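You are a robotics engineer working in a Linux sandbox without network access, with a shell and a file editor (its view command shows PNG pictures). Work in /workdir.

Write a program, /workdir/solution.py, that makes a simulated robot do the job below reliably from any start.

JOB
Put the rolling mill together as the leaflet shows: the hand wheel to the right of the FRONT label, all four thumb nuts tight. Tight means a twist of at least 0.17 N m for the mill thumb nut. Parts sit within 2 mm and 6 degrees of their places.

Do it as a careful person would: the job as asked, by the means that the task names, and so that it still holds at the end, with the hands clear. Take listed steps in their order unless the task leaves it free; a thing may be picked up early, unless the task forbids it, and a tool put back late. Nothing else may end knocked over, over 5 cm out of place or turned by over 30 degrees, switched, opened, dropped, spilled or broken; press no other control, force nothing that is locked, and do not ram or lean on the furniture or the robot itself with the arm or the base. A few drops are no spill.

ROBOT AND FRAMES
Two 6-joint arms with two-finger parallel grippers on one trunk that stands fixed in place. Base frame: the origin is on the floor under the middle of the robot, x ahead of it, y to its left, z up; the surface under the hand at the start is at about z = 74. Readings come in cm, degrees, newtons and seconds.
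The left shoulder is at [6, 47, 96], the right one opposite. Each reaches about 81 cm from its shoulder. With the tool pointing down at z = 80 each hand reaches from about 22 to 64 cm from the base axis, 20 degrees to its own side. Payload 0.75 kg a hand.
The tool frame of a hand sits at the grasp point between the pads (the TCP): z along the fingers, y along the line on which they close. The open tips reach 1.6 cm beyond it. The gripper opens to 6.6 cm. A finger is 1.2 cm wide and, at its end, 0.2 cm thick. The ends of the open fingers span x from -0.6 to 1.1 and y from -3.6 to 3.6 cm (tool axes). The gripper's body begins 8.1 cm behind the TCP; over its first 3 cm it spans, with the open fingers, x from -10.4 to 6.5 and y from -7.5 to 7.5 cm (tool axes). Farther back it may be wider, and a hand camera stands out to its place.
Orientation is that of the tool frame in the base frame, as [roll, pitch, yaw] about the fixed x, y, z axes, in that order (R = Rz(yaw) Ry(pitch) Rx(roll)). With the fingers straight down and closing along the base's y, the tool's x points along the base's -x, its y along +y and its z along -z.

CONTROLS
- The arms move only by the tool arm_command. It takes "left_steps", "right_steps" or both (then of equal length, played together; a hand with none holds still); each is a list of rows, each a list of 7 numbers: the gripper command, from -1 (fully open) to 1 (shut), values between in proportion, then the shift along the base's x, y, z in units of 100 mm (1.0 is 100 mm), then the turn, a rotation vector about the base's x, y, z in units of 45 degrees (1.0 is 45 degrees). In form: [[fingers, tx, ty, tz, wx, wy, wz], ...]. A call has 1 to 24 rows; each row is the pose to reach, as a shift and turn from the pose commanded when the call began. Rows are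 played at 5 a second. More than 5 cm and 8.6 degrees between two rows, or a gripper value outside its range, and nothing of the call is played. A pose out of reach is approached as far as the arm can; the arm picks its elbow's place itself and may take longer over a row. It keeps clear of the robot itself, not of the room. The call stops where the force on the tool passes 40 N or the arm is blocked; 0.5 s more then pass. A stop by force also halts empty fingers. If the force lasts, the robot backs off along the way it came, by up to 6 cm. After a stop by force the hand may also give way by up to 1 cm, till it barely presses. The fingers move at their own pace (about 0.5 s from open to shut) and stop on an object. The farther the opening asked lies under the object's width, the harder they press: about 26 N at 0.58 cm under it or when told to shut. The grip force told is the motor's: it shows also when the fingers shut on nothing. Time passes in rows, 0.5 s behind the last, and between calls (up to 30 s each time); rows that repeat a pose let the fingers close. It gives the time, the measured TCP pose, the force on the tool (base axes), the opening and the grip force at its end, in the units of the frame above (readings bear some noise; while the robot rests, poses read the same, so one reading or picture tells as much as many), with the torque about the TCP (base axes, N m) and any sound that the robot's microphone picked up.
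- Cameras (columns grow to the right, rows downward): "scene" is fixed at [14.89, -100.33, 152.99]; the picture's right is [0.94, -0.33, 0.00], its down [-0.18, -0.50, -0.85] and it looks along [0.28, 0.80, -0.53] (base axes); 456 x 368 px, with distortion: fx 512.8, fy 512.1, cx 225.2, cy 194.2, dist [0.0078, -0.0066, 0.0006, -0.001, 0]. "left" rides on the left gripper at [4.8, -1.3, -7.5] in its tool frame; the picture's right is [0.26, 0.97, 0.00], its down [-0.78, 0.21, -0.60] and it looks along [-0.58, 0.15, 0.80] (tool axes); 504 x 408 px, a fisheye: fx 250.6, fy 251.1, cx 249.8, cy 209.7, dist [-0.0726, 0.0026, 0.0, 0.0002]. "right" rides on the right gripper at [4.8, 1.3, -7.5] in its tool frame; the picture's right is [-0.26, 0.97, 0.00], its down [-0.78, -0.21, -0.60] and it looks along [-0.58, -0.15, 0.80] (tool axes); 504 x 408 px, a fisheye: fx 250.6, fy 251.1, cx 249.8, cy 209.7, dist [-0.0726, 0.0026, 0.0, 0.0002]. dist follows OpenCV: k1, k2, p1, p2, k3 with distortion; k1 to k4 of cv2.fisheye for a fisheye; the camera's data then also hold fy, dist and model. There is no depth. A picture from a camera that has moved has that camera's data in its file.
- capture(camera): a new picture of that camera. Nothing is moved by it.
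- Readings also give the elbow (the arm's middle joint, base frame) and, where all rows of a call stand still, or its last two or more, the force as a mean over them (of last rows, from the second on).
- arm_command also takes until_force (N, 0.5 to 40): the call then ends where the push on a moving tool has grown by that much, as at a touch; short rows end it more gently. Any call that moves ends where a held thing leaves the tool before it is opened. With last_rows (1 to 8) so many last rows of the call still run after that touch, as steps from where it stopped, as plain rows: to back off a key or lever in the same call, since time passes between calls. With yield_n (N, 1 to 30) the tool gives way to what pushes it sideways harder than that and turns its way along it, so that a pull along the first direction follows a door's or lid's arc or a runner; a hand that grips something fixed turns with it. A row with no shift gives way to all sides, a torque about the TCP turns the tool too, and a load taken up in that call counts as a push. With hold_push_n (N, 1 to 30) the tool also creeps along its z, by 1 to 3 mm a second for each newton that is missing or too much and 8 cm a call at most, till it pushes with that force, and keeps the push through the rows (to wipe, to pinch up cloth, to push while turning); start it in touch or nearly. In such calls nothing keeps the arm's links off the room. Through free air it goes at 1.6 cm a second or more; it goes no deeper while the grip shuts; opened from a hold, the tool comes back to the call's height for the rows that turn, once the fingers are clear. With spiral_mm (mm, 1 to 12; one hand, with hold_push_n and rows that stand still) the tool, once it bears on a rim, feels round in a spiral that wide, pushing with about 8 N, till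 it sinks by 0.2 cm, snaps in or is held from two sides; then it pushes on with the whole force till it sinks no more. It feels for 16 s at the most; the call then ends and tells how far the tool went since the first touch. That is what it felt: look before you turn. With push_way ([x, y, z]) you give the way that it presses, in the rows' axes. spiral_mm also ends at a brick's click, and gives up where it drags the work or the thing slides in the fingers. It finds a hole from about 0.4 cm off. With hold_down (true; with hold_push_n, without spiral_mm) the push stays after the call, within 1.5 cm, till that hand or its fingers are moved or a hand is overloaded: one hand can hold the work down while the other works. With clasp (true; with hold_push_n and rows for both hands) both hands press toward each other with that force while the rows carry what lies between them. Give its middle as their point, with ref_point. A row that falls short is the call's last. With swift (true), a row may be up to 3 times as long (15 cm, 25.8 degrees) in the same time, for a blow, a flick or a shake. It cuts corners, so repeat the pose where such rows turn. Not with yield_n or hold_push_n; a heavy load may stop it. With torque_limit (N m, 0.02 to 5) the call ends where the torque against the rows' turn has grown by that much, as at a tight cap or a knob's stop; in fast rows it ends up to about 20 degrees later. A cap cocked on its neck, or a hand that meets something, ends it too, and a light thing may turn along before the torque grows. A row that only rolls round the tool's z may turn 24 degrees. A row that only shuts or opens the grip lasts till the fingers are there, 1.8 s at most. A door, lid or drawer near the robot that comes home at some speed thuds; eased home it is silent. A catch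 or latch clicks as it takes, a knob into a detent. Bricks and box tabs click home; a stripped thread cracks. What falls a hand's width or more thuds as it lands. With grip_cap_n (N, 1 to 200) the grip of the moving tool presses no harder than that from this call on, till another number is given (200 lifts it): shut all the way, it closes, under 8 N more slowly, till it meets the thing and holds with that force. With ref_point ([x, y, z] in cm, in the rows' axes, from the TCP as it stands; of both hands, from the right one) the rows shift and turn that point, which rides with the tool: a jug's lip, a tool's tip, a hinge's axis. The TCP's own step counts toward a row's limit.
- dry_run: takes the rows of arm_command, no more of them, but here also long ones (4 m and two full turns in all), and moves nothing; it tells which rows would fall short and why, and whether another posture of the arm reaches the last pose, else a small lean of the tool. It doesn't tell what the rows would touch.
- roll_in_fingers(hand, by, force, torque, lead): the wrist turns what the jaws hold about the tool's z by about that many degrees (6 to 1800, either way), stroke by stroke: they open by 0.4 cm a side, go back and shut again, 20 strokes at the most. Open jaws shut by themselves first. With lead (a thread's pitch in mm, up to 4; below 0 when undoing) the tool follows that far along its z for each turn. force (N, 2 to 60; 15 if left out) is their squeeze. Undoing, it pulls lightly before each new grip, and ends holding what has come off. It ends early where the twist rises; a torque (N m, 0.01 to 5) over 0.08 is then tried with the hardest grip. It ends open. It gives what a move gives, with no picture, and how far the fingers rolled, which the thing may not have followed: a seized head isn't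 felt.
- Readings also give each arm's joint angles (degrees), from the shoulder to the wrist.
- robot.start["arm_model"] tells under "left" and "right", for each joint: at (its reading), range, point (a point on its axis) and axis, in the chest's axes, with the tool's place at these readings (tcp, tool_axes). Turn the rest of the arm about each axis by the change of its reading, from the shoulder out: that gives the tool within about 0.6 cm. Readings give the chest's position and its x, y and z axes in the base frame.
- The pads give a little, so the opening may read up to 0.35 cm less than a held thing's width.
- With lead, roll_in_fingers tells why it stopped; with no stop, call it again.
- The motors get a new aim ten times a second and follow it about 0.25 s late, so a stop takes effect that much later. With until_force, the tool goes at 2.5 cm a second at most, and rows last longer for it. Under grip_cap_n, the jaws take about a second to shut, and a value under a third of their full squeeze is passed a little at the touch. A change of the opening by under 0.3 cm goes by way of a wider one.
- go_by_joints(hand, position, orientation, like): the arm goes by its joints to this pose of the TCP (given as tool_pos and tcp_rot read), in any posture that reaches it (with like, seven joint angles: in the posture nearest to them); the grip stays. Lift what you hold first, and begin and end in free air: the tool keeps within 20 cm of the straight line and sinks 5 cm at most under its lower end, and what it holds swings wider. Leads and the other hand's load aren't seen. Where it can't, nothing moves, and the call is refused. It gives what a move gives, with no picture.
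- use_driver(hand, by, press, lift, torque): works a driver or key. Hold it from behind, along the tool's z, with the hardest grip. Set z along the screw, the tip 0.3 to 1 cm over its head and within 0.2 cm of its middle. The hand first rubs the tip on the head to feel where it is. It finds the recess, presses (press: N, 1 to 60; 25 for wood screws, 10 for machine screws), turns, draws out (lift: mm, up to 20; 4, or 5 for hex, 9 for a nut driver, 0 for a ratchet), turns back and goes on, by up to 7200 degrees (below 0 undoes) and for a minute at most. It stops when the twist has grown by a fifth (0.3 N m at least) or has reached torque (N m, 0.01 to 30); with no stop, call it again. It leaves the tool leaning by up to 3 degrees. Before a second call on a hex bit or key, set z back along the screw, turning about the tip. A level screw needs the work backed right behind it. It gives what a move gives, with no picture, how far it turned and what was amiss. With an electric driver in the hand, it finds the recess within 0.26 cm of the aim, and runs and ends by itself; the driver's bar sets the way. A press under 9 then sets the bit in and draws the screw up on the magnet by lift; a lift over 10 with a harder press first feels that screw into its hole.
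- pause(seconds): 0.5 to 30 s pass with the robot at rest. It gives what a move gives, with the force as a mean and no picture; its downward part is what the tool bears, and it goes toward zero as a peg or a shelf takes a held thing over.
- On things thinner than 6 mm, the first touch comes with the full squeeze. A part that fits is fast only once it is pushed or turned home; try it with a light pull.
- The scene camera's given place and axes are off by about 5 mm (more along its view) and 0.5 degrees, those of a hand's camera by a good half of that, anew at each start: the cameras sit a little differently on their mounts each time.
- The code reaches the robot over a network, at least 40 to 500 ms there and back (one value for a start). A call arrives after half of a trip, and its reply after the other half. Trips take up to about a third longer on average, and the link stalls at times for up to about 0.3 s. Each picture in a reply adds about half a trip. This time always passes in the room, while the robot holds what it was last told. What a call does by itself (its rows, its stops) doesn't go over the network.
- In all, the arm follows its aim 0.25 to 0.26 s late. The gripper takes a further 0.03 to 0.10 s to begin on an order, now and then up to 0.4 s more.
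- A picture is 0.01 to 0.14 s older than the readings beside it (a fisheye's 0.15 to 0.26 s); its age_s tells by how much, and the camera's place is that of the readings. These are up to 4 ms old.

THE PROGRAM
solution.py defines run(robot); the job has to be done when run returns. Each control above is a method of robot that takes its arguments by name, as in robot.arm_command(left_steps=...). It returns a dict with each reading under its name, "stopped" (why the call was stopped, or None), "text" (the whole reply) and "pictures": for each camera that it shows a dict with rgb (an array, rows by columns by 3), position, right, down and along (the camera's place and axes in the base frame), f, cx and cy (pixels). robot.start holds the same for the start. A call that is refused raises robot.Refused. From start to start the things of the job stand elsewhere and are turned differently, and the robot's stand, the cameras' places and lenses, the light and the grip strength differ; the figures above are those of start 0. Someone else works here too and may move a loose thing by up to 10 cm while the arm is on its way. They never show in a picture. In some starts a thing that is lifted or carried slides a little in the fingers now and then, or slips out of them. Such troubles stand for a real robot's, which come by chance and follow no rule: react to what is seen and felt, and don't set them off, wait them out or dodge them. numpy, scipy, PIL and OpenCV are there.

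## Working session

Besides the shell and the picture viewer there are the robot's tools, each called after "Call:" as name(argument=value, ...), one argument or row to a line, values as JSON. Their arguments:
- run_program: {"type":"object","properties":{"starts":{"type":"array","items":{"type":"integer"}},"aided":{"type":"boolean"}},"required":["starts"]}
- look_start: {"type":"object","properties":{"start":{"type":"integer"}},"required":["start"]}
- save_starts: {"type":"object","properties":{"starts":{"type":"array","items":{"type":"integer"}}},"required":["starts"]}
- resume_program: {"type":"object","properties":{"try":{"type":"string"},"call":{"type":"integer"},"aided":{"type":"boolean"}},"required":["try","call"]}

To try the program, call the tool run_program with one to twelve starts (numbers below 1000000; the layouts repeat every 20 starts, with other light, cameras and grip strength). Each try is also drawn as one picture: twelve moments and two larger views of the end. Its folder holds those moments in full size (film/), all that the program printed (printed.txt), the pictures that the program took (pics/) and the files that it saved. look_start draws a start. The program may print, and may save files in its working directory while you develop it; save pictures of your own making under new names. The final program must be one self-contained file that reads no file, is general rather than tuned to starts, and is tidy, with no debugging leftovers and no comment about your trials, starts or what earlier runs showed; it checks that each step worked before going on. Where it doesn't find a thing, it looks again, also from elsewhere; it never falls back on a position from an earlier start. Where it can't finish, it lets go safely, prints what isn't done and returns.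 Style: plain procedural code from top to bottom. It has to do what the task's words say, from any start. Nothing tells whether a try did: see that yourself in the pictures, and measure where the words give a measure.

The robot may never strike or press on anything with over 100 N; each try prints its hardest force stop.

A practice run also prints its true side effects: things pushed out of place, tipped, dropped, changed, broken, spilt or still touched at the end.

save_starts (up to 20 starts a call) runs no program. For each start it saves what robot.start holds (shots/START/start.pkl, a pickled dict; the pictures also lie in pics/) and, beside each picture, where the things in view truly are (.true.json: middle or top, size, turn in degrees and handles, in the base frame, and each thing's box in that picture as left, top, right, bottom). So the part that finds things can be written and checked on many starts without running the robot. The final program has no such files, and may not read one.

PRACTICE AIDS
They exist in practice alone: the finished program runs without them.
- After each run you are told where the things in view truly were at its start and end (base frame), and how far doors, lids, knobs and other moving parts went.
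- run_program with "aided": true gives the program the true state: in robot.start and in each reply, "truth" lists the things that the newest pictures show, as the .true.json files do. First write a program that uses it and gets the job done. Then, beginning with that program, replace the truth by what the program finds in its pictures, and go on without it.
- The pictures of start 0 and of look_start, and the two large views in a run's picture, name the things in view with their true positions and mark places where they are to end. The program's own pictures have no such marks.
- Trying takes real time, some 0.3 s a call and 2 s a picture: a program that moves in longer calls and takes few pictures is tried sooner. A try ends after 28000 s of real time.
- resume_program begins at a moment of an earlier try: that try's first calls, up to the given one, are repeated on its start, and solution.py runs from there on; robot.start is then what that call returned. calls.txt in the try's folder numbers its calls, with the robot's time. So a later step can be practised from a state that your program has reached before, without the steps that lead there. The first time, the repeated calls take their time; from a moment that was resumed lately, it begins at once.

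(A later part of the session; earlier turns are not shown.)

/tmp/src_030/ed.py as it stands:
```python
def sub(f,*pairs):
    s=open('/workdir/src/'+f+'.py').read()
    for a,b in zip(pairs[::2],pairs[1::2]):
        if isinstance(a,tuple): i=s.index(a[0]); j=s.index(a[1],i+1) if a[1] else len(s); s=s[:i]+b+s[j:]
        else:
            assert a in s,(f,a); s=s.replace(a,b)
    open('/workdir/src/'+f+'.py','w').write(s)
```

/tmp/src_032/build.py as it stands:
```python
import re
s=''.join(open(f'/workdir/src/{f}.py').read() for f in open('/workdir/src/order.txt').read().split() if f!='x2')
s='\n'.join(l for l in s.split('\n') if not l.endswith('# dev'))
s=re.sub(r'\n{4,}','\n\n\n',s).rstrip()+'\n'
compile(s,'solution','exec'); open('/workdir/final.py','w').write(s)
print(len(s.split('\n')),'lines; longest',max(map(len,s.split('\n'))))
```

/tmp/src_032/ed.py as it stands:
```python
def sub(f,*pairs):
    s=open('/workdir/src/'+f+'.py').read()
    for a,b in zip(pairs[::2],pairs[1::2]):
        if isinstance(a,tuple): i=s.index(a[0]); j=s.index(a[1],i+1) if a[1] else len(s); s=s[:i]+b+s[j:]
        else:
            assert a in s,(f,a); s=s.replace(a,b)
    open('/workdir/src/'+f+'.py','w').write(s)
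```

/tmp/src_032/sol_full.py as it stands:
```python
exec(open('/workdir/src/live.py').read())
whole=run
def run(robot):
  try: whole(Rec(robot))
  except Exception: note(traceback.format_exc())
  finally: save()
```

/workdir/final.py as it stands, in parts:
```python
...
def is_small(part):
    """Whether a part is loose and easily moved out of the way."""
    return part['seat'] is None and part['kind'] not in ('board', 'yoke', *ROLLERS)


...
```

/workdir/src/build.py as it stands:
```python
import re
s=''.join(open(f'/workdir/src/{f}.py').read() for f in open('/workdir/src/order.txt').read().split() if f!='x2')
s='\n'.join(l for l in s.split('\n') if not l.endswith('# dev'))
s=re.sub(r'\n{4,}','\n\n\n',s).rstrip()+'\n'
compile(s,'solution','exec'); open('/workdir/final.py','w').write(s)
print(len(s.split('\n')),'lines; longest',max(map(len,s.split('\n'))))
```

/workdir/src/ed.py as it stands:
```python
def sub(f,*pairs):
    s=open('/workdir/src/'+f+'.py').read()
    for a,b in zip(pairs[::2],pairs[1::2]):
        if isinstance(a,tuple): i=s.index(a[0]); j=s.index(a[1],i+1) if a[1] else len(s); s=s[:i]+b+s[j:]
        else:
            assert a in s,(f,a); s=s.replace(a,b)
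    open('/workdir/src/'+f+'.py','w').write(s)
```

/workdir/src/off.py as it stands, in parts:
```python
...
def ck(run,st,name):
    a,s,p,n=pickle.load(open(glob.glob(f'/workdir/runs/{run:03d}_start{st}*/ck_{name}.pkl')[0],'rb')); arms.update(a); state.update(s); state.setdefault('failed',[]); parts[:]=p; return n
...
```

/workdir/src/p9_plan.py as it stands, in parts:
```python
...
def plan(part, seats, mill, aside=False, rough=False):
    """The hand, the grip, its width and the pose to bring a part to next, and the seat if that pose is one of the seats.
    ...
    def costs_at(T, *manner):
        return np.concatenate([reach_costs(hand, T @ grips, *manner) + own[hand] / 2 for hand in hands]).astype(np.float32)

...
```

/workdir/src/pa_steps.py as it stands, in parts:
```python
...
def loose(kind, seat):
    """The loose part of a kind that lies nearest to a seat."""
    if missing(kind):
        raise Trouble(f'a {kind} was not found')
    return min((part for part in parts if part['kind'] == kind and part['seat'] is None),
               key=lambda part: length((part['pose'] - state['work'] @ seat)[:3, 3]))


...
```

```bash
cd /workdir; for d in runs/03[0-9]_* runs/04*; do [ -f $d/out.txt ] && grep "plan yoke" $d/out.txt | grep -v " 3.0 [0-9]*$" | tr -s ' ' | sed "s|^|${d#runs/} |" | cut -c1-190; done; ./lg 46 219 397 470 | cut -c1-150 | head -40
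```

```text
030_start67 [420 489s] plan yoke [ 64.81 -24.07 76.42 8.78 0.45 -1.95] cost 25.9 right [42.17 -6.93 76.15 0. 0. 60. ] lean 17 15 0.7 6
030_start67 [435 509s] plan yoke [ 64.81 -24.07 76.42 8.78 0.45 -1.95] cost 21.9 right [42.17 -6.93 76.15 0. 0. 60. ] lean 17 15 0.7 6
031_start68 [406 497s] plan yoke [ 61.42 -13.59 77.34 -0.33 -0.13 42.4 ] cost 29.6 right [57.01 -2.32 76.15 0. 0. 60. ] lean 30 30 0.7 12
031_start68 [421 513s] plan yoke [57.11 -2.16 76.15 0. 0. 60. ] cost 16.6 left [41.83 45.62 75.35 0. 0. 30. ] lean 40 40 0.7 3
031_start68 [438 533s] plan yoke [57.14 -1.53 76.2 0.11 0.25 60.82] cost 16.6 left [41.83 45.62 75.35 0. 0. 30. ] lean 40 40 0.7 3
031_start68 [452 548s] plan yoke [57.09 -1.69 76.21 0.09 0.21 60.95] cost 16.6 left [41.83 45.62 75.35 0. 0. 30. ] lean 40 40 0.7 3
031_start68 [468 565s] plan yoke [57.19 -1.81 76.22 0.14 0.11 61.45] cost 16.6 left [41.83 45.62 75.35 0. 0. 30. ] lean 40 40 0.7 3
031_start68 [488 587s] plan yoke [57.43 -1.98 76.21 0.08 0.21 62.13] cost 16.6 left [41.83 45.62 75.35 0. 0. 30. ] lean 40 40 0.7 3
031_start78 [485 496s] plan yoke [ 58.83 -11.58 76.18 -0.18 -0.16 0.35] cost 15.9 right [ 40.48 -18.93 76.15 0. 0. 0. ] lean 15 15 0.7 3
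032_start147 [420 529s] plan yoke [ 64.79 -24.11 76.42 8.82 0.34 -1.75] cost 25.6 right [42.07 -6.98 76.15 0. 0. 60. ] lean 17 15 0.7 5
032_start147 [436 546s] plan yoke [ 64.79 -24.11 76.42 8.82 0.34 -1.75] cost 21.4 right [42.07 -6.98 76.15 0. 0. 60. ] lean 17 15 0.7 5
032_start153 [456 488s] plan yoke [ 62.53 -14.77 77.22 0.16 -0.33 51.57] cost 30.4 right [55.92 -3.71 76.15 0. 0. 30. ] lean 25 25 0.7 15
032_start153 [472 503s] plan yoke [56.04 -3.69 76.15 0. 0. 30. ] cost 17.6 left [ 53.56 41.33 75.35 0. 0. 120. ] lean 35 35 0.7 3
034_start158 [430 703s] plan yoke [ 58.64 -11.55 76.16 -0.07 0.21 0.47] cost 29.2 right [53.89 -2.39 76.15 0. 0. 30. ] lean 25 25 0.7 9
034_start158 [449 744s] plan yoke [53.94 -2.16 76.15 0. 0. 30. ] cost 16.3 left [ 52.23 44.1 75.35 0. 0. 120. ] lean 35 35 0.7 3
034_start176 [444 664s] plan yoke [ 66.14 -17.2 76.57 2.04 10.28 14.66] cost 30.3 right [58.68 0.63 76.15 0. 0. 0. ] lean 34 40 0.7 4
034_start176 [458 698s] plan yoke [58.86 0.64 76.15 0. 0. 0. ] cost 16.4 left [55.59 44.12 75.35 0. 0. 60. ] lean 35 35 0.7 3
034_start176 [470 727s] plan yoke [59.8 6.09 76.24 0.28 -0.66 1.19] cost 15.3 left [55.59 44.12 75.35 0. 0. 60. ] lean 25 25 0.7 3
034_start179 [329 491s] plan yoke [ 57.41 -5.55 76.97 13.52 7.41 125.58] cost 21.4 left [ 57.37 58.51 75.35 -0. -0. -90. ] lean 49 55 0.7 3
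034_start179 [347 523s] plan yoke [ 59.56 -7.24 76.65 10.55 7.5 129.48] cost 22.6 right [ 39.13 -1.42 76.15 -0. -0. -150. ] lean 26 35 0.7 3
034_start179 [380 595s] plan yoke [ 59.56 -7.24 76.65 10.55 7.5 129.48] cost 15.6 right [ 40.62 -2.93 76.15 -0. -0. -150. ] lean 26 35 0.7 3
035_start168 [423 714s] plan yoke [ 61.34 -13.52 77.29 -0.11 -0.29 42.58] cost 29.5 right [55.49 -2.33 76.15 0. 0. 30. ] lean 25 25 0.7 9
035_start168 [439 733s] plan yoke [55.63 -2.11 76.15 0. 0. 30. ] cost 16.4 left [ 56.83 44.18 75.35 0. 0. 120. ] lean 35 35 0.7 3
035_start184 [557 888s] plan yoke [49.84 -8.61 76.19 -0.02 0.43 8.48] cost 17.1 left [ 50.65 48.55 75.35 0. 0. 120. ] lean 35 35 0.7 3
039_start207 [416 685s] plan yoke [ 64.82 -23.97 76.42 0.5 -13.87 177.81] cost 30.9 right [ 55.55 -0.93 76.15 -0. -0. -120. ] lean 26 30 0.7 8
039_start207 [432 707s] plan yoke [ 55.61 -0.83 76.15 -0. -0. -120. ] cost 15.9 left [ 52.37 44.06 75.35 -0. -0. -120. ] lean 30 30 0.7 3
039_start208 [458 744s] plan yoke [ 61.48 -13.43 77.34 -0.15 0.01 42.56] cost 30.7 right [57.07 -2.19 76.15 0. 0. 30. ] lean 30 30 0.7 10
039_start208 [472 767s] plan yoke [57.16 -2.01 76.15 0. 0. 30. ] cost 17.0 left [ 56.85 44.3 75.35 0. 0. 120. ] lean 40 40 0.7 3
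042_start209 [573 879s] plan yoke [53.95 -5.47 76.19 0.14 -0.3 1.05] cost 17.3 left [50.02 44.95 75.35 0. 0. 90. ] lean 40 40 0.7 3
042_start213 [495 846s] plan yoke [ 62.58 -14.81 77.17 -0.06 -0.41 51.59] cost 31.4 right [55.93 -3.72 76.15 0. 0. 30. ] lean 25 25 0.7 19
042_start213 [521 900s] plan yoke [ 61.83 -13.91 77.24 0.31 0.14 47.61] cost 27.2 right [56.06 5.28 76.15 0. 0. 30. ] lean 60 60 0.7 4
042_start213 [543 936s] plan yoke [ 63.08 -12.45 77. -2.48 12.12 55.7 ] cost 26.8 right [56.06 5.28 76.15 0. 0. 60. ] lean 49 60 0.7 4
042_start213 [565 973s] plan yoke [ 64.3 -11.23 76.44 1.07 7.24 55.23] cost 29.1 right [56.06 5.28 76.15 0. 0. 60. ] lean 54 60 0.7 4
042_start216 [464 716s] plan yoke [ 66.05 -17.5 76.53 0.94 10.76 14.57] cost 30.8 right [55.69 -2.43 76.15 0. 0. 60. ] lean 25 35 0.7 7
042_start216 [483 742s] plan yoke [55.96 -2.3 76.15 0. 0. 60. ] cost 16.5 left [ 57.17 44.07 75.35 0. 0. 120. ] lean 35 35 0.7 3
042_start218 [462 697s] plan yoke [ 58.77 -11.65 76.18 -0.26 -0.11 0.34] cost 19.7 right [ 40.4 -19.02 76.15 0. 0. 0. ] lean 15 15 0.7 4
045_start228 [470 618s] plan yoke [ 61.33 -13.62 77.27 -0.11 -0.06 42.55] cost 30.6 right [57.08 -2.37 76.15 0. 0. 30. ] lean 30 30 0.7 11
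045_start228 [485 635s] plan yoke [57.36 -2.04 76.15 0. 0. 30. ] cost 17.0 left [ 56.97 44.13 75.35 0. 0. 120. ] lean 40 40 0.7 3
045_start233 [450 598s] plan yoke [ 62.81 -14.77 77.29 -0.21 -0.45 51.81] cost 31.8 right [57.6 -3.7 76.15 0. 0. 60. ] lean 30 30 0.7 7
045_start233 [471 624s] plan yoke [ 62.8 -14.61 77.33 0.1 0.05 52.4 ] cost 31.8 right [57.6 -3.7 76.15 0. 0. 60. ] lean 30 30 0.7 7
045_start233 [485 638s] plan yoke [57.68 -3.64 76.15 0. 0. 60. ] cost 17.9 left [55.27 42.84 75.35 0. 0. 60. ] lean 45 45 0.7 3
046_start219 [359 533s] plan yoke [ 57.55 -5.49 76.96 13.56 7.21 125.75] cost 21.3 left [ 57.42 58.59 75.35 -0. -0. -90. ] lean 49 55 0.7 3
046_start219 [374 555s] plan yoke [ 57.5 -5.35 77.16 14.11 6.91 126.43] cost 21.2 left [ 57.42 58.59 75.35 -0. -0. -90. ] lean 48 55 0.7 3
046_start219 [415 602s] plan yoke [ 57.69 -5.61 76.89 12.4 7.34 121.18] cost 23.7 right [39.26 -1.36 76.15 0. 0. 60. ] lean 25 35 0.7 3
046_start219 [447 665s] plan yoke [ 57.69 -5.61 76.89 12.4 7.34 121.18] cost 16.4 right [40.76 -2.87 76.15 0. 0. 60. ] lean 25 35 0.7 3
046_start236 [442 635s] plan yoke [ 66.04 -17.28 76.6 1.75 10.88 14.64] cost 30.2 right [58.79 0.68 76.15 0. 0. 0. ] lean 33 40 0.7 4
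046_start236 [460 657s] plan yoke [58.87 0.83 76.15 0. 0. 0. ] cost 16.3 left [55.63 44.17 75.35 0. 0. 60. ] lean 35 35 0.7 3
046_start242 [467 684s] plan yoke [ 65.43 -20.6 76.45 7.99 -3.67 55.62] cost 25.3 right [46.31 -2.69 76.15 0. 0. 30. ] lean 20 15 0.7 3
046_start242 [485 721s] plan yoke [ 65.43 -20.6 76.45 7.99 -3.67 55.62] cost 21.3 right [46.31 -2.69 76.15 0. 0. 30. ] lean 20 15 0.7 3
046_start242 [505 746s] plan yoke [46.48 -2.66 76.15 0. 0. 30. ] cost 14.8 left [50.07 49.87 75.35 0. 0. 60. ] lean 20 20 0.7 3
046_start262 [648 1024s] plan yoke [ 65.49 -20.56 76.4 7.53 -3.85 55.77] cost 23.1 right [49.2 -1.11 76.15 0. 0. 60. ] lean 20 15 0.7 3
397 !! arm_command stopped in row 6 (left hand): the held thing left the tool; the commanded pose is now the measured one []
397 TROUBLE the yoke slipped from the fingers
414 WIDE 1.02 [-.3 .8 .12 .22 -.13 -.72] [39.4 46.38 69.26 -.18 27.25 -120.04] [11.0, 10.6, -4.9]
415 find yoke True .42 [57.69 -5.61 77.19 12.4 7.34 121.18]
415 plan yoke [57.69 -5.61 76.89 12.4 7.34 121.18] cost 23.7 right [39.26 -1.36 76.15 0. 0. 60.] lean 25 35 .7 3
415 plan gear [41.26 -3.53 75.8 -0. 0. 8.49] cost 7.4 left [40.11 31.64 75.8 0. 0. 30.] lean 10 10 2.0 18
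418 WIDE 1.93 [-.04 1.75 -.1 .32 .28 .16] [55.81 58.7 40.51 -2.81 69.86 -5.48] [-10.8, 15.8, 2.3]
420 WIDE 1.82 [-.05 1.76 -.29 -.17 .41 .12] [55.81 58.7 40.51 -2.81 69.86 -5.48] [9.5, -15.4, -3.1]
421 pick .53 [41.24 -3.52 75.85 -.06 .41 8.5] [-.02 .02 .05 -.02 .41 .01]
425 WIDE .89 [-.08 1.12 -.53 .21 -.35 .06] [55.71 60.33 40.15 -2.44 69.41 -5.74] [8.8, -12.4, -6.7]
426 held .36 [-.3 .01 -.03 .27 -.11 .51] 1.92
429 WIDE .77 [.14 .92 .19 -.36 -.07 .58] [24.1 19.72 122.41 .66 27.95 -18.6] [1.9, -1.8, 1.5]
430 down [-.1 -0. .23 .45 .61 -.15]
432 plan nut [35.69 2.53 75.5 -0. 0. 1.51] cost 5.9 left [31.45 6.16 75.5 0. 0. 60.] lean 0 0 2.35 18
434 pick .73 [35.67 2.57 75.53 -1.16 -.14 1.62] [-.01 .04 .03 -1.16 -.12 .11]
441 held .67 [.05 .01 -.25 -.16 2.65 .01] 2.2
445 down [-.13 -.17 .24 -.03 .02 .01]
447 plan yoke [57.69 -5.61 76.89 12.4 7.34 121.18] cost 16.4 right [40.76 -2.87 76.15 0. 0. 60.] lean 25 35 .7 3
451 pick .33 [58.03 -5.48 76.86 9.33 7.09 123.34] [-.07 -.36 .04 -1.37 2.3 1.85]
456 WIDE 1.16 [.03 1.36 -.57 -.08 -.27 -.08] [38.46 57.47 47.57 2.53 45.74 3.99] [3.4, 3.3, -11.2]
457 held .60 [-.38 -0. -.02 -1.93 1.12 -1.67] .74
461 down [.18 -.05 .23 -.34 -.27 .16]
463 WIDE 1.07 [-.04 1.47 -.8 .09 .35 -.07] [65.22 56.12 52.48 -37.75 76.92 107.08] [.5, -.1, -5.5]
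463 plan yoke [40.89 -2.74 76.15 0. 0. 60.] cost 2.7 left seat lean 10 10 3.0 2
467 pick .70 [40.99 -2.87 76.37 .08 .27 60.72] [-.06 -.15 .22 .2 .19 .72]
```

```bash
cd /workdir/src; export OMP_NUM_THREADS=1 OPENBLAS_NUM_THREADS=1; cat > t54.py <<'E'
from off import *
N=[]; dev.note=lambda *a:N.append(a)
for run,st in eval(sys.argv[1]):
    ck(run,st,9); state['tries']=0; state.setdefault('barred',[])
    kind,seats,gates=STEPS[8]; p=loose(kind,seats[0]); plan(p,seats,state['work']); print(st,*N[-1][3:8])
E
A="[(46,219),(46,236),(46,242),(46,241),(46,234),(46,217),(45,228),(45,233)]"; B="[(45,229),(45,230),(45,231),(45,232),(45,235),(42,218),(39,207),(39,204),(38,200),(38,203),(38,205),(38,206)]"
(python3 t54.py $A > /tmp/a0.txt 2>&1 & python3 t54.py $B > /tmp/b0.txt 2>&1; wait)
python3 - <<'E'
from ed import sub
sub('p9_plan',"    places = [part['pose']] + [mill @ seat for seat in seats]\n","    places, easy_lean = [part['pose']] + [mill @ seat for seat in seats], 22 if kind == 'yoke' else 35\n",
"costs_at(places[0], 35)","costs_at(places[0], easy_lean)","[costs_at(T, 35) for T, _ in rests]","[costs_at(T, easy_lean) for T, _ in rests]")
E
(python3 t54.py $A > /tmp/a1.txt 2>&1 & python3 t54.py $B > /tmp/b1.txt 2>&1; wait); cat /tmp/a0.txt /tmp/b0.txt | tr -s ' ' > /tmp/0.txt;  cat /tmp/a1.txt /tmp/b1.txt | tr -s ' ' > /tmp/1.txt; paste -d'|' /tmp/0.txt /tmp/1.txt
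```

```text
219 cost 21.3 left [ 57.42 58.59 75.35 -0. -0. -90. ] lean 49 55 0.7|219 cost 24.9 right [ 39.26 -1.36 76.15 -0. -0. -150. ] lean 26 35 0.7
236 cost 30.2 right [58.79 0.68 76.15 0. 0. 0. ] lean 33 40 0.7|236 cost 36.9 right [55.8 -2.33 76.15 0. 0. 30. ] lean 25 35 0.7
242 cost 25.3 right [46.31 -2.69 76.15 0. 0. 30. ] lean 20 15 0.7|242 cost 27.4 right [46.31 -2.69 76.15 0. 0. 60. ] lean 20 15 0.7
241 cost 10.9 right seat lean 35 35 3.0|241 cost 12.1 right seat lean 30 30 3.0
234 cost 5.2 right seat lean 30 30 3.0|234 cost 6.3 right seat lean 30 30 3.0
217 cost 4.0 right seat lean 25 25 3.0|217 cost 4.7 right seat lean 25 25 3.0
228 cost 30.6 right [57.08 -2.37 76.15 0. 0. 30. ] lean 30 30 0.7|228 cost 37.1 right [57.08 -2.37 76.15 0. 0. 30. ] lean 30 30 0.7
233 cost 31.8 right [57.6 -3.7 76.15 0. 0. 60. ] lean 30 30 0.7|233 cost 39.4 right [57.6 -3.7 76.15 0. 0. 60. ] lean 30 30 0.7
229 cost 5.3 right seat lean 30 30 3.0|229 cost 6.4 right seat lean 30 30 3.0
230 cost 7.8 right seat lean 31 30 3.0|230 cost 9.0 right seat lean 31 30 3.0
231 cost 3.7 right seat lean 12 20 3.0|231 cost 3.9 right seat lean 12 20 3.0
232 cost 23.4 right [ 37.08 -5.3 76.15 -0. -0. -150. ] lean 10 0 3.0|232 cost 23.7 right [ 37.08 -5.3 76.15 -0. -0. -150. ] lean 10 0 3.0
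235 cost 6.8 right seat lean 41 30 3.0|235 cost 8.9 right seat lean 41 30 3.0
218 cost 19.7 right [ 40.4 -19.02 76.15 0. 0. 0. ] lean 15 15 0.7|218 cost 20.8 right [ 40.4 -19.02 76.15 0. 0. 0. ] lean 15 15 0.7
207 cost 30.9 right [ 55.55 -0.93 76.15 -0. -0. -120. ] lean 26 30 0.7|207 cost 33.5 right [ 42.07 -6.98 76.15 -0. -0. -150. ] lean 17 15 0.7
204 cost 10.9 right seat lean 46 40 3.0|204 cost 13.5 right seat lean 46 40 3.0
200 cost 6.9 right seat lean 24 35 3.0|200 cost 8.1 right seat lean 24 35 3.0
203 cost 6.0 right seat lean 23 35 3.0|203 cost 7.0 right seat lean 23 35 3.0
205 cost 11.0 right seat lean 33 40 3.0|205 cost 12.4 right seat lean 33 40 3.0
206 cost 5.9 right seat lean 30 30 3.0|206 cost 7.0 right seat lean 30 30 3.0
```

```bash
cd /workdir/src; python3 - <<'E'
from ed import sub
sub('p9_plan',"(20 if is_small(part) else 40)","(20 if is_small(part) else 50)")
E
python3 build.py; cp ../final.py ../versions/v047.py; awk 'length>135' ../final.py | head; python3 -m pyflakes ../final.py 2>/dev/null | head; cp sol_full.py ../solution.py
```

```text
2158 lines; longest 137
    costs = np.array([costs_at(places[0], easy_lean)] + [np.where(np.tile(exact, 2), costs_at(T, 16, rise), np.inf) for T in places[1:]])
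```

Call:
run_program(
  starts=[238,259,282,253,247,240,243,244,245,246,248,249],
)

```text
start 238: the program ran to its end; ended at 1761 s after 1051 calls; force stops 0; side effects: none; picture: runs/047_start238/film.png
truly, at the start (base frame, cm): bronze bearing block middle [31.4, 39.9, 74.8], turned 124.0 degrees; bronze bearing block middle [28.0, -2.4, 74.8], turned 28.0 degrees; hand wheel roller middle [50.4, 23.1, 77.9], turned -90.0 degrees; double bearing block middle [37.1, 29.2, 76.3], turned 135.0 degrees; double bearing block middle [45.5, 36.1, 75.2], turned 64.0 degrees; plain roller middle [57.7, 24.0, 77.9], turned -90.0 degrees; blue bearing cap middle [28.4, 20.9, 75.7], turned -62.0 degrees; blue bearing cap middle [38.7, 12.1, 76.0], turned 132.0 degrees; mill yoke middle [59.5, -11.6, 76.1], turned -90.0 degrees; adjusting gear middle [40.8, -32.1, 75.0], turned 40.0 degrees; adjusting gear middle [51.4, -26.9, 75.8], turned -103.0 degrees; gap handle middle [27.9, -20.4, 76.4], turned 108.0 degrees; mill thumb nut middle [33.8, 13.1, 75.5], turned -176.0 degrees; mill thumb nut middle [35.0, 3.2, 75.5], turned -90.0 degrees; mill thumb nut middle [34.2, -4.2, 75.5], turned -129.0 degrees; mill thumb nut middle [35.0, -8.4, 75.5], turned -90.0 degrees
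truly, at the end (base frame, cm): hand wheel roller middle [47.3, 2.4, 79.7], turned -95.0 degrees; double bearing block middle [47.0, -0.9, 81.3], turned 85.0 degrees; plain roller middle [47.4, 3.3, 82.8], turned -95.0 degrees; blue bearing cap middle [47.0, -0.8, 84.1], turned -95.0 degrees; mill yoke middle [47.4, 3.3, 86.7], turned -94.0 degrees; adjusting gear middle [47.7, 7.5, 87.4], turned -16.0 degrees; adjusting gear middle [47.1, -0.9, 87.4], turned -150.0 degrees; gap handle middle [47.4, 3.3, 88.8], turned 85.0 degrees; mill thumb nut middle [43.4, 7.9, 86.9], turned 158.0 degrees; mill thumb nut middle [52.0, 7.2, 86.9], turned -101.0 degrees; mill thumb nut middle [51.3, -1.2, 86.9], turned -137.0 degrees; mill thumb nut middle [42.7, -0.5, 86.9], turned -143.0 degrees; purple cloth middle [67.7, -42.3, 74.0], its own corners [[54.9, -29.3, 74.1], [54.5, -54.2, 74.1], [79.7, -54.9, 74.1], [80.1, -29.9, 74.2]], 100% lying open
Trying again, because the wheel slipped from the fingers.
The mill is assembled.

start 259: the program did not end by itself; ended at 2095 s after 1145 calls; force stops 0; side effects: none; picture: runs/047_start259/film.png
truly, at the start (base frame, cm): bronze bearing block middle [58.4, 25.3, 75.6], turned 24.0 degrees; bronze bearing block middle [29.4, 52.8, 74.8], turned 13.0 degrees; hand wheel roller middle [50.4, 38.1, 77.9], turned -90.0 degrees; double bearing block middle [42.3, 41.9, 76.3], turned 130.0 degrees; double bearing block middle [65.7, 29.8, 75.5], turned 163.0 degrees; plain roller middle [57.7, 39.0, 77.9], turned -90.0 degrees; blue bearing cap middle [64.7, 36.8, 75.2], turned -41.0 degrees; blue bearing cap middle [36.7, 39.9, 76.0], turned -44.0 degrees; mill yoke middle [58.0, -5.0, 77.1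], turned 37.0 degrees; adjusting gear middle [30.7, -13.2, 75.6], turned 50.0 degrees; adjusting gear middle [41.8, -3.1, 75.8], turned 76.0 degrees; gap handle middle [41.8, -15.6, 76.4], turned -175.0 degrees; mill thumb nut middle [35.0, 24.0, 75.5], turned -90.0 degrees; mill thumb nut middle [36.2, 19.9, 75.5], turned 67.0 degrees; mill thumb nut middle [34.2, 11.8, 75.5], turned -70.0 degrees; mill thumb nut middle [36.2, 3.0, 75.5], turned 131.0 degrees
truly, at the end (base frame, cm): hand wheel roller middle [47.8, 16.8, 79.7], turned -86.0 degrees; double bearing block middle [47.4, 22.0, 81.3], turned 94.0 degrees; double bearing block middle [48.0, 13.5, 81.3], turned 94.0 degrees; plain roller middle [47.8, 17.6, 82.8], turned -86.0 degrees; blue bearing cap middle [47.4, 22.0, 84.1], turned -86.0 degrees; blue bearing cap middle [48.0, 13.5, 84.1], turned -86.0 degrees; mill yoke middle [57.1, -5.2, 77.1], turned 32.0 degrees; adjusting gear middle [41.7, -3.1, 75.8], turned 76.0 degrees; gap handle middle [41.8, -15.6, 76.4], turned -175.0 degrees; mill thumb nut middle [34.9, 24.0, 75.5], turned -90.0 degrees; mill thumb nut middle [32.1, 18.4, 75.5], turned 130.0 degrees; mill thumb nut middle [34.1, 11.8, 75.5], turned -70.0 degrees; mill thumb nut middle [36.1, 3.0, 75.5], turned 131.0 degrees; mill frame middle [47.7, 17.8, 81.1], turned -86.0 degrees; purple cloth middle [67.7, -27.4, 74.0], its own corners [[54.9, -14.3, 74.1], [54.4, -39.2, 74.1], [79.7, -39.9, 74.1], [80.1, -15.0, 74.2]], 100% lying open; brown work board middle [45.9, 18.0, 75.9], turned -90.0 degrees
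Trying again, because the fingers were not seen well enough.
Trying again, because the frame was not seen well enough.
Trying again, because the fingers were not seen well enough.
Trying again, because a yoke was not found.
Trying again, because a yoke was not found.
Trying again, because a yoke was not found.
Trying again, because a yoke was not found.
Trying again, because a yoke was not found.
Trying again, because a yoke was not found.
Trying again, because a yoke was not found.
Trying again, because a yoke was not found.

start 282: the program ran to its end; ended at 1911 s after 1104 calls; force stops 0; side effects: none; picture: runs/047_start282/film.png
truly, at the start (base frame, cm): bronze bearing block middle [46.0, 42.3, 74.8], turned 164.0 degrees; bronze bearing block middle [72.9, 22.9, 75.3], turned -169.0 degrees; hand wheel roller middle [60.4, 28.1, 77.9], turned -90.0 degrees; double bearing block middle [37.9, 28.6, 75.5], turned 3.0 degrees; double bearing block middle [37.7, -0.3, 75.5], turned -104.0 degrees; plain roller middle [67.7, 29.0, 77.9], turned -90.0 degrees; blue bearing cap middle [62.1, 42.7, 75.2], turned -52.0 degrees; blue bearing cap middle [49.5, -0.9, 76.0], turned -74.0 degrees; mill yoke middle [65.8, -21.4, 76.5], turned -34.0 degrees; adjusting gear middle [38.3, -16.8, 75.5], turned 85.0 degrees; adjusting gear middle [45.1, -26.9, 75.0], turned -20.0 degrees; gap handle middle [53.8, -15.6, 77.2], turned -93.0 degrees; mill thumb nut middle [44.6, 15.3, 75.5], turned -113.0 degrees; mill thumb nut middle [45.0, 8.2, 75.5], turned -90.0 degrees; mill thumb nut middle [45.0, 2.4, 75.5], turned -90.0 degrees; mill thumb nut middle [43.7, -5.8, 75.5], turned 110.0 degrees
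truly, at the end (base frame, cm): bronze bearing block middle [57.3, 3.5, 79.0], turned -98.0 degrees; hand wheel roller middle [57.7, 6.7, 79.7], turned -98.0 degrees; double bearing block middle [57.2, 3.5, 81.3], turned -98.0 degrees; plain roller middle [57.8, 7.7, 82.8], turned -98.0 degrees; blue bearing cap middle [57.3, 3.5, 84.1], turned 82.0 degrees; mill yoke middle [57.9, 7.7, 86.7], turned 82.0 degrees; adjusting gear middle [57.3, 3.5, 87.4], turned -154.0 degrees; adjusting gear middle [58.5, 11.8, 87.4], turned 116.0 degrees; gap handle middle [57.9, 7.7, 88.8], turned -97.0 degrees; mill thumb nut middle [54.2, 12.4, 86.9], turned -153.0 degrees; mill thumb nut middle [62.7, 11.2, 86.9], turned -126.0 degrees; mill thumb nut middle [53.0, 4.0, 86.9], turned -158.0 degrees; mill thumb nut middle [61.5, 2.8, 86.9], turned 103.0 degrees
Trying again, because the cap is not where it was.
Trying again, because the bronze was missed.
Trying again, because the handle sits badly in the fingers.
The mill is assembled.

start 253: the program ran to its end; ended at 2221 s after 1200 calls; force stops 0; side effects: none; picture: runs/047_start253/film.png
truly, at the start (base frame, cm): bronze bearing block middle [44.7, 36.7, 74.8], turned -65.0 degrees; bronze bearing block middle [35.7, 32.5, 75.6], turned 33.0 degrees; hand wheel roller middle [55.4, 23.1, 77.9], turned -90.0 degrees; double bearing block middle [33.1, 4.0, 75.9], turned -32.0 degrees; double bearing block middle [55.2, 34.3, 76.0], turned 47.0 degrees; plain roller middle [62.7, 24.0, 77.9], turned -90.0 degrees; blue bearing cap middle [37.2, 14.1, 76.0], turned -102.0 degrees; blue bearing cap middle [44.6, -5.1, 76.0], turned -151.0 degrees; mill yoke middle [62.0, -13.4, 77.1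], turned -37.0 degrees; adjusting gear middle [43.0, -28.5, 75.5], turned 91.0 degrees; adjusting gear middle [51.2, -28.8, 75.5], turned -125.0 degrees; gap handle middle [33.1, -18.3, 76.8], turned 179.0 degrees; mill thumb nut middle [40.0, 9.0, 75.5], turned -90.0 degrees; mill thumb nut middle [42.0, 4.7, 75.5], turned 30.0 degrees; mill thumb nut middle [40.0, -2.6, 75.5], turned -90.0 degrees; mill thumb nut middle [40.0, -8.4, 75.5], turned -90.0 degrees
truly, at the end (base frame, cm): hand wheel roller middle [52.0, 1.8, 79.7], turned -100.0 degrees; double bearing block middle [51.5, -1.4, 81.3], turned 81.0 degrees; plain roller middle [52.1, 2.8, 82.8], turned -100.0 degrees; blue bearing cap middle [51.4, -1.3, 84.1], turned -99.0 degrees; mill yoke middle [52.2, 2.8, 86.7], turned -99.0 degrees; adjusting gear middle [51.5, -1.3, 87.4], turned -155.0 degrees; adjusting gear middle [52.8, 7.0, 87.4], turned 3.0 degrees; gap handle middle [52.1, 2.8, 88.8], turned 81.0 degrees; mill thumb nut middle [48.5, 7.6, 86.9], turned -118.0 degrees; mill thumb nut middle [57.0, 6.3, 86.9], turned 66.0 degrees; mill thumb nut middle [55.7, -2.0, 86.9], turned -130.0 degrees; mill thumb nut middle [47.2, -0.7, 86.9], turned -130.0 degrees
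Trying again, because the arm was stopped on its way.
The mill is assembled.

start 247: the program ran to its end; ended at 2033 s after 1090 calls; force stops 0; side effects: none; picture: runs/047_start247/film.png
truly, at the start (base frame, cm): bronze bearing block middle [39.7, 25.0, 75.6], turned 145.0 degrees; hand wheel roller middle [55.4, 23.1, 77.9], turned -90.0 degrees; double bearing block middle [35.2, -10.2, 76.3], turned 170.0 degrees; double bearing block middle [44.4, 14.0, 76.3], turned -70.0 degrees; plain roller middle [62.7, 24.0, 77.9], turned -90.0 degrees; blue bearing cap middle [63.9, 38.7, 75.2], turned -154.0 degrees; blue bearing cap middle [47.7, 40.7, 75.2], turned 47.0 degrees; mill yoke middle [64.5, -24.0, 76.6], turned 88.0 degrees; adjusting gear middle [50.9, -11.7, 75.8], turned 20.0 degrees; adjusting gear middle [51.0, -24.2, 75.8], turned -1.0 degrees; gap handle middle [36.8, -24.4, 77.2], turned 170.0 degrees; mill thumb nut middle [42.0, 8.4, 75.5], turned -167.0 degrees; mill thumb nut middle [40.0, 3.2, 75.5], turned -90.0 degrees; mill thumb nut middle [40.0, -2.6, 75.5], turned -90.0 degrees; mill thumb nut middle [41.3, -11.3, 75.5], turned 157.0 degrees; mill frame middle [54.0, 3.0, 81.1], turned -90.0 degrees
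truly, at the end (base frame, cm): blue bearing cap middle [53.1, -1.2, 84.1], turned 86.0 degrees; mill yoke middle [53.3, 3.0, 86.7], turned -94.0 degrees; adjusting gear middle [53.0, -1.2, 87.4], turned -17.0 degrees; adjusting gear middle [53.6, 7.2, 87.4], turned -128.0 degrees; gap handle middle [53.3, 3.0, 88.8], turned 86.0 degrees; mill thumb nut middle [49.4, 7.4, 86.9], turned 173.0 degrees; mill thumb nut middle [58.0, 6.8, 86.9], turned -82.0 degrees; mill thumb nut middle [57.4, -1.6, 86.9], turned 52.0 degrees; mill thumb nut middle [48.8, -1.0, 86.9], turned 119.0 degrees
Trying again, because the double slipped from the fingers.
Trying again, because the gear slipped from the fingers.
The mill is assembled.

start 240: the program ran to its end; ended at 1696 s after 970 calls; force stops 0; side effects: none; picture: runs/047_start240/film.png
truly, at the start (base frame, cm): bronze bearing block middle [35.1, 28.9, 75.6], turned -172.0 degrees; bronze bearing block middle [51.6, 35.0, 74.8], turned 74.0 degrees; hand wheel roller middle [55.4, 23.1, 77.9], turned -90.0 degrees; double bearing block middle [40.4, 28.2, 76.3], turned 121.0 degrees; double bearing block middle [59.8, 36.6, 75.5], turned -94.0 degrees; plain roller middle [62.7, 24.0, 77.9], turned -90.0 degrees; blue bearing cap middle [47.0, 15.2, 76.0], turned 28.0 degrees; blue bearing cap middle [72.5, 27.3, 75.2], turned -128.0 degrees; mill yoke middle [65.5, -18.4, 76.5], turned 170.0 degrees; adjusting gear middle [42.8, -15.4, 75.8], turned -89.0 degrees; adjusting gear middle [51.8, -28.1, 75.6], turned 18.0 degrees; gap handle middle [32.9, -4.1, 76.4], turned 97.0 degrees; mill thumb nut middle [40.1, 20.6, 75.5], turned 104.0 degrees; mill thumb nut middle [40.0, 3.2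, 75.5], turned -90.0 degrees; mill thumb nut middle [40.1, -1.7, 75.5], turned -130.0 degrees; mill thumb nut middle [40.0, -8.4, 75.5], turned -90.0 degrees
truly, at the end (base frame, cm): hand wheel roller middle [52.7, 1.9, 79.7], turned -96.0 degrees; double bearing block middle [52.4, -1.3, 81.3], turned 84.0 degrees; plain roller middle [52.8, 2.8, 82.8], turned -96.0 degrees; blue bearing cap middle [52.4, -1.3, 84.1], turned 84.0 degrees; mill yoke middle [53.0, 2.9, 86.7], turned -96.0 degrees; adjusting gear middle [52.5, -1.2, 87.4], turned -129.0 degrees; adjusting gear middle [53.4, 7.1, 87.4], turned 142.0 degrees; gap handle middle [52.9, 3.0, 88.8], turned 84.0 degrees; mill thumb nut middle [49.0, 7.5, 86.9], turned 64.0 degrees; mill thumb nut middle [57.6, 6.6, 86.9], turned -127.0 degrees; mill thumb nut middle [56.7, -1.7, 86.9], turned 101.0 degrees; mill thumb nut middle [48.2, -0.9, 86.9], turned -134.0 degrees
Trying again, because the cap slipped from the fingers.
The mill is assembled.

start 243: the program ran to its end; ended at 1846 s after 1077 calls; force stops 0; side effects: none; picture: runs/047_start243/film.png
truly, at the start (base frame, cm): bronze bearing block middle [43.0, 37.7, 74.8], turned 54.0 degrees; bronze bearing block middle [44.9, 18.8, 75.6], turned 0.0 degrees; hand wheel roller middle [55.4, 23.1, 77.9], turned -90.0 degrees; double bearing block middle [34.6, 24.4, 76.0], turned 75.0 degrees; double bearing block middle [50.5, 41.6, 75.5], turned -24.0 degrees; plain roller middle [62.7, 24.0, 77.9], turned -90.0 degrees; blue bearing cap middle [35.4, -1.7, 76.0], turned -163.0 degrees; blue bearing cap middle [68.5, 20.4, 75.6], turned -28.0 degrees; mill yoke middle [62.9, -13.3, 77.1], turned 6.0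 degrees; adjusting gear middle [33.7, -13.9, 75.5], turned -3.0 degrees; adjusting gear middle [50.2, -32.5, 75.0], turned -44.0 degrees; gap handle middle [46.8, -22.3, 77.2], turned 95.0 degrees; mill thumb nut middle [38.1, 14.1, 75.5], turned -27.0 degrees; mill thumb nut middle [39.4, 5.1, 75.5], turned -38.0 degrees; mill thumb nut middle [40.0, -2.6, 75.5], turned -90.0 degrees; mill thumb nut middle [40.0, -8.4, 75.5], turned -90.0 degrees
truly, at the end (base frame, cm): hand wheel roller middle [52.0, 1.7, 79.7], turned -101.0 degrees; double bearing block middle [53.0, 6.7, 81.3], turned -101.0 degrees; plain roller middle [52.2, 2.6, 82.8], turned -101.0 degrees; mill yoke middle [52.2, 2.6, 86.7], turned 80.0 degrees; adjusting gear middle [51.4, -1.5, 87.4], turned -134.0 degrees; adjusting gear middle [53.0, 6.8, 87.4], turned 91.0 degrees; gap handle middle [52.2, 2.6, 88.8], turned -102.0 degrees; mill thumb nut middle [48.8, 7.5, 86.9], turned -83.0 degrees; mill thumb nut middle [57.2, 5.9, 86.9], turned -57.0 degrees; mill thumb nut middle [55.6, -2.3, 86.9], turned -176.0 degrees; mill thumb nut middle [47.2, -0.7, 86.9], turned -115.0 degrees
Trying again, because the yoke slipped from the fingers.
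Trying again, because the nut slipped from the fingers.
The mill is assembled.

start 244: the program ran to its end; ended at 1786 s after 1077 calls; force stops 0; side effects: none; picture: runs/047_start244/film.png
truly, at the start (base frame, cm): bronze bearing block middle [30.1, 32.3, 75.6], turned 133.0 degrees; bronze bearing block middle [63.0, 33.2, 75.2], turned 178.0 degrees; hand wheel roller middle [50.4, 28.1, 77.9], turned -90.0 degrees; double bearing block middle [56.1, 39.7, 75.9], turned -73.0 degrees; double bearing block middle [26.9, 25.7, 75.5], turned 3.0 degrees; plain roller middle [57.7, 29.0, 77.9], turned -90.0 degrees; blue bearing cap middle [54.5, -3.4, 76.0], turned -120.0 degrees; blue bearing cap middle [30.2, 39.6, 75.6], turned -61.0 degrees; mill yoke middle [47.8, -22.4, 76.3], turned -79.0 degrees; adjusting gear middle [29.5, 10.9, 75.7], turned -85.0 degrees; adjusting gear middle [27.6, -3.8, 75.4], turned 66.0 degrees; gap handle middle [34.1, -17.4, 77.2], turned 53.0 degrees; mill thumb nut middle [34.9, 16.8, 75.5], turned -148.0 degrees; mill thumb nut middle [35.0, 8.2, 75.5], turned -90.0 degrees; mill thumb nut middle [35.0, 2.4, 75.5], turned -90.0 degrees; mill thumb nut middle [35.0, -3.4, 75.5], turned -90.0 degrees
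truly, at the end (base frame, cm): hand wheel roller middle [48.2, 7.1, 79.7], turned -91.0 degrees; double bearing block middle [48.2, 3.8, 81.3], turned 89.0 degrees; plain roller middle [48.3, 8.0, 82.8], turned -91.0 degrees; blue bearing cap middle [48.2, 3.8, 84.1], turned -91.0 degrees; mill yoke middle [48.1, 7.9, 86.7], turned -91.0 degrees; adjusting gear middle [48.0, 3.8, 87.4], turned -57.0 degrees; adjusting gear middle [48.2, 12.1, 87.4], turned 77.0 degrees; gap handle middle [48.1, 8.0, 88.8], turned 89.0 degrees; mill thumb nut middle [52.6, 12.1, 86.9], turned 173.0 degrees; mill thumb nut middle [44.0, 12.3, 86.9], turned -36.0 degrees; mill thumb nut middle [43.9, 3.9, 86.9], turned -117.0 degrees; mill thumb nut middle [52.5, 3.7, 86.9], turned -97.0 degrees
Trying again, because the bronze slipped from the fingers.
Trying again, because the double does not go in.
Trying again, because the double is not where it was.
Trying again, because the double slipped from the fingers.
Trying again, because the double slipped from the fingers.
Trying again, because the double slipped from the fingers.
Trying again, because the double slipped from the fingers.
The mill is assembled.

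start 245: the program ran to its end; ended at 1857 s after 1021 calls; force stops 0; side effects: none; picture: runs/047_start245/film.png
truly, at the start (base frame, cm): bronze bearing block middle [30.9, 31.4, 75.6], turned 143.0 degrees; bronze bearing block middle [43.8, 22.2, 75.6], turned -76.0 degrees; hand wheel roller middle [50.4, 28.1, 77.9], turned -90.0 degrees; double bearing block middle [63.5, 32.0, 75.9], turned 166.0 degrees; double bearing block middle [28.3, 17.1, 76.0], turned -56.0 degrees; plain roller middle [57.7, 29.0, 77.9], turned -90.0 degrees; blue bearing cap middle [28.1, 7.8, 75.6], turned 157.0 degrees; blue bearing cap middle [61.5, 9.9, 76.0], turned -26.0 degrees; mill yoke middle [55.6, -21.8, 76.4], turned 122.0 degrees; adjusting gear middle [34.0, -25.4, 75.0], turned -118.0 degrees; adjusting gear middle [61.6, -6.6, 75.8], turned 92.0 degrees; gap handle middle [31.3, -15.9, 77.2], turned -156.0 degrees; mill thumb nut middle [35.5, 23.8, 75.5], turned 73.0 degrees; mill thumb nut middle [35.0, 8.2, 75.5], turned -90.0 degrees; mill thumb nut middle [35.0, 2.4, 75.5], turned -90.0 degrees; mill thumb nut middle [35.0, -3.4, 75.5], turned -90.0 degrees
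truly, at the end (base frame, cm): hand wheel roller middle [48.3, 6.8, 79.7], turned -92.0 degrees; double bearing block middle [48.2, 3.6, 81.3], turned -92.0 degrees; plain roller middle [48.3, 7.8, 82.8], turned -92.0 degrees; blue bearing cap middle [48.2, 3.6, 84.1], turned 88.0 degrees; mill yoke middle [48.4, 7.8, 86.7], turned -92.0 degrees; adjusting gear middle [48.5, 12.0, 87.4], turned -81.0 degrees; adjusting gear middle [48.2, 3.7, 87.4], turned 98.0 degrees; gap handle middle [48.4, 7.8, 88.8], turned -92.0 degrees; mill thumb nut middle [52.8, 11.8, 86.9], turned 8.0 degrees; mill thumb nut middle [44.2, 12.1, 86.9], turned -75.0 degrees; mill thumb nut middle [43.9, 3.7, 86.9], turned -115.0 degrees; mill thumb nut middle [52.5, 3.4, 86.9], turned -105.0 degrees
Trying again, because the bronze is not where it was.
Trying again, because the double slipped from the fingers.
Trying again, because the nut slipped from the fingers.
Trying again, because the handle slipped from the fingers.
The mill is assembled.

start 246: the program ran to its end; ended at 1792 s after 1018 calls; force stops 0; side effects: none; picture: runs/047_start246/film.png
truly, at the start (base frame, cm): bronze bearing block middle [41.2, 23.3, 75.6], turned 58.0 degrees; bronze bearing block middle [46.2, 32.4, 75.6], turned 125.0 degrees; hand wheel roller middle [55.4, 23.1, 77.9], turned -90.0 degrees; double bearing block middle [33.8, 22.1, 76.0], turned -111.0 degrees; double bearing block middle [59.9, 34.8, 75.9], turned 63.0 degrees; plain roller middle [62.7, 24.0, 77.9], turned -90.0 degrees; blue bearing cap middle [45.9, 17.5, 76.0], turned 175.0 degrees; blue bearing cap middle [70.6, 25.3, 75.2], turned -137.0 degrees; mill yoke middle [62.3, -21.1, 77.1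], turned -165.0 degrees; adjusting gear middle [32.7, -17.2, 75.4], turned -43.0 degrees; adjusting gear middle [34.6, -3.9, 75.7], turned 89.0 degrees; gap handle middle [50.3, -22.4, 77.2], turned -45.0 degrees; mill thumb nut middle [40.0, 9.0, 75.5], turned -90.0 degrees; mill thumb nut middle [40.0, 3.2, 75.5], turned -90.0 degrees; mill thumb nut middle [40.0, -2.6, 75.5], turned -90.0 degrees; mill thumb nut middle [40.5, -11.0, 75.5], turned -33.0 degrees
truly, at the end (base frame, cm): hand wheel roller middle [52.0, 2.7, 79.7], turned -94.0 degrees; double bearing block middle [51.8, -0.6, 81.3], turned -94.0 degrees; plain roller middle [52.1, 3.6, 82.8], turned -94.0 degrees; blue bearing cap middle [51.8, -0.5, 84.1], turned -94.0 degrees; mill yoke middle [52.2, 3.7, 86.7], turned -94.0 degrees; adjusting gear middle [52.5, 7.9, 87.4], turned 6.0 degrees; adjusting gear middle [51.9, -0.5, 87.4], turned 98.0 degrees; gap handle middle [52.2, 3.7, 88.8], turned -94.0 degrees; mill thumb nut middle [48.1, 8.1, 86.9], turned -119.0 degrees; mill thumb nut middle [56.7, 7.5, 86.9], turned -39.0 degrees; mill thumb nut middle [56.1, -0.9, 86.9], turned 41.0 degrees; mill thumb nut middle [47.6, -0.3, 86.9], turned -43.0 degrees
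Trying again, because the yoke slipped from the fingers.
The mill is assembled.

start 248: the program ran to its end; ended at 1756 s after 1068 calls; force stops 0; side effects: none; picture: runs/047_start248/film.png
truly, at the start (base frame, cm): bronze bearing block middle [35.6, 17.9, 75.6], turned 146.0 degrees; bronze bearing block middle [44.5, 29.4, 75.6], turned 85.0 degrees; hand wheel roller middle [55.4, 23.1, 77.9], turned -90.0 degrees; double bearing block middle [39.7, 42.5, 75.5], turned -163.0 degrees; double bearing block middle [57.0, 34.7, 75.9], turned -180.0 degrees; plain roller middle [62.7, 24.0, 77.9], turned -90.0 degrees; blue bearing cap middle [38.5, -13.6, 76.0], turned -111.0 degrees; blue bearing cap middle [47.2, 40.3, 75.2], turned 1.0 degrees; mill yoke middle [61.1, -13.6, 77.1], turned 133.0 degrees; adjusting gear middle [43.2, -25.3, 75.8], turned -113.0 degrees; adjusting gear middle [54.5, -31.4, 75.0], turned 156.0 degrees; gap handle middle [32.8, 0.9, 76.4], turned 118.0 degrees; mill thumb nut middle [40.0, 9.0, 75.5], turned -90.0 degrees; mill thumb nut middle [40.0, 3.2, 75.5], turned -90.0 degrees; mill thumb nut middle [40.0, -2.6, 75.5], turned -90.0 degrees; mill thumb nut middle [40.0, -8.4, 75.5], turned -90.0 degrees
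truly, at the end (base frame, cm): hand wheel roller middle [52.6, 1.9, 79.7], turned -97.0 degrees; double bearing block middle [52.2, -1.3, 81.3], turned 83.0 degrees; plain roller middle [52.6, 2.8, 82.8], turned -97.0 degrees; blue bearing cap middle [52.2, -1.3, 84.1], turned 84.0 degrees; mill yoke middle [52.6, 2.9, 86.7], turned 84.0 degrees; adjusting gear middle [52.1, -1.2, 87.4], turned -153.0 degrees; adjusting gear middle [53.1, 7.1, 87.4], turned -85.0 degrees; gap handle middle [52.6, 3.0, 88.8], turned 84.0 degrees; mill thumb nut middle [48.9, 7.5, 86.9], turned -134.0 degrees; mill thumb nut middle [57.4, 6.5, 86.9], turned -104.0 degrees; mill thumb nut middle [56.5, -1.8, 86.9], turned -148.0 degrees; mill thumb nut middle [47.9, -0.9, 86.9], turned -104.0 degrees
Trying again, because the bronze is not where it was.
Trying again, because the wheel has shifted in the fingers.
The mill is assembled.

start 249: the program ran to its end; ended at 1890 s after 1003 calls; force stops 0; side effects: none; picture: runs/047_start249/film.png
truly, at the start (base frame, cm): bronze bearing block middle [64.1, 11.7, 75.6], turned -34.0 degrees; bronze bearing block middle [55.8, 34.3, 75.2], turned -74.0 degrees; hand wheel roller middle [55.4, 23.1, 77.9], turned -90.0 degrees; double bearing block middle [68.8, 20.3, 75.9], turned 96.0 degrees; double bearing block middle [41.2, 10.4, 76.3], turned 174.0 degrees; plain roller middle [62.7, 24.0, 77.9], turned -90.0 degrees; blue bearing cap middle [57.4, 41.4, 75.2], turned 176.0 degrees; blue bearing cap middle [37.9, 40.7, 75.2], turned 134.0 degrees; mill yoke middle [59.5, -17.0, 77.1], turned -90.0 degrees; adjusting gear middle [54.2, -32.0, 75.0], turned -108.0 degrees; adjusting gear middle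 [48.1, -18.5, 75.8], turned 10.0 degrees; gap handle middle [35.2, -21.6, 77.2], turned 56.0 degrees; mill thumb nut middle [41.3, 15.5, 75.5], turned 165.0 degrees; mill thumb nut middle [40.0, 3.2, 75.5], turned -90.0 degrees; mill thumb nut middle [40.0, -2.6, 75.5], turned -90.0 degrees; mill thumb nut middle [41.7, -8.6, 75.5], turned 159.0 degrees
truly, at the end (base frame, cm): hand wheel roller middle [52.0, 2.5, 79.7], turned -98.0 degrees; double bearing block middle [52.7, 7.5, 81.3], turned 82.0 degrees; plain roller middle [52.1, 3.3, 82.8], turned -98.0 degrees; mill yoke middle [52.2, 3.4, 86.7], turned -98.0 degrees; adjusting gear middle [52.7, 7.6, 87.4], turned -153.0 degrees; adjusting gear middle [51.6, -0.8, 87.4], turned -41.0 degrees; gap handle middle [52.1, 3.4, 88.8], turned -98.0 degrees; mill thumb nut middle [56.9, 6.9, 86.9], turned 153.0 degrees; mill thumb nut middle [48.4, 8.1, 86.9], turned -95.0 degrees; mill thumb nut middle [55.8, -1.4, 86.9], turned -19.0 degrees; mill thumb nut middle [47.3, -0.2, 86.9], turned 114.0 degrees
The mill is assembled.
```

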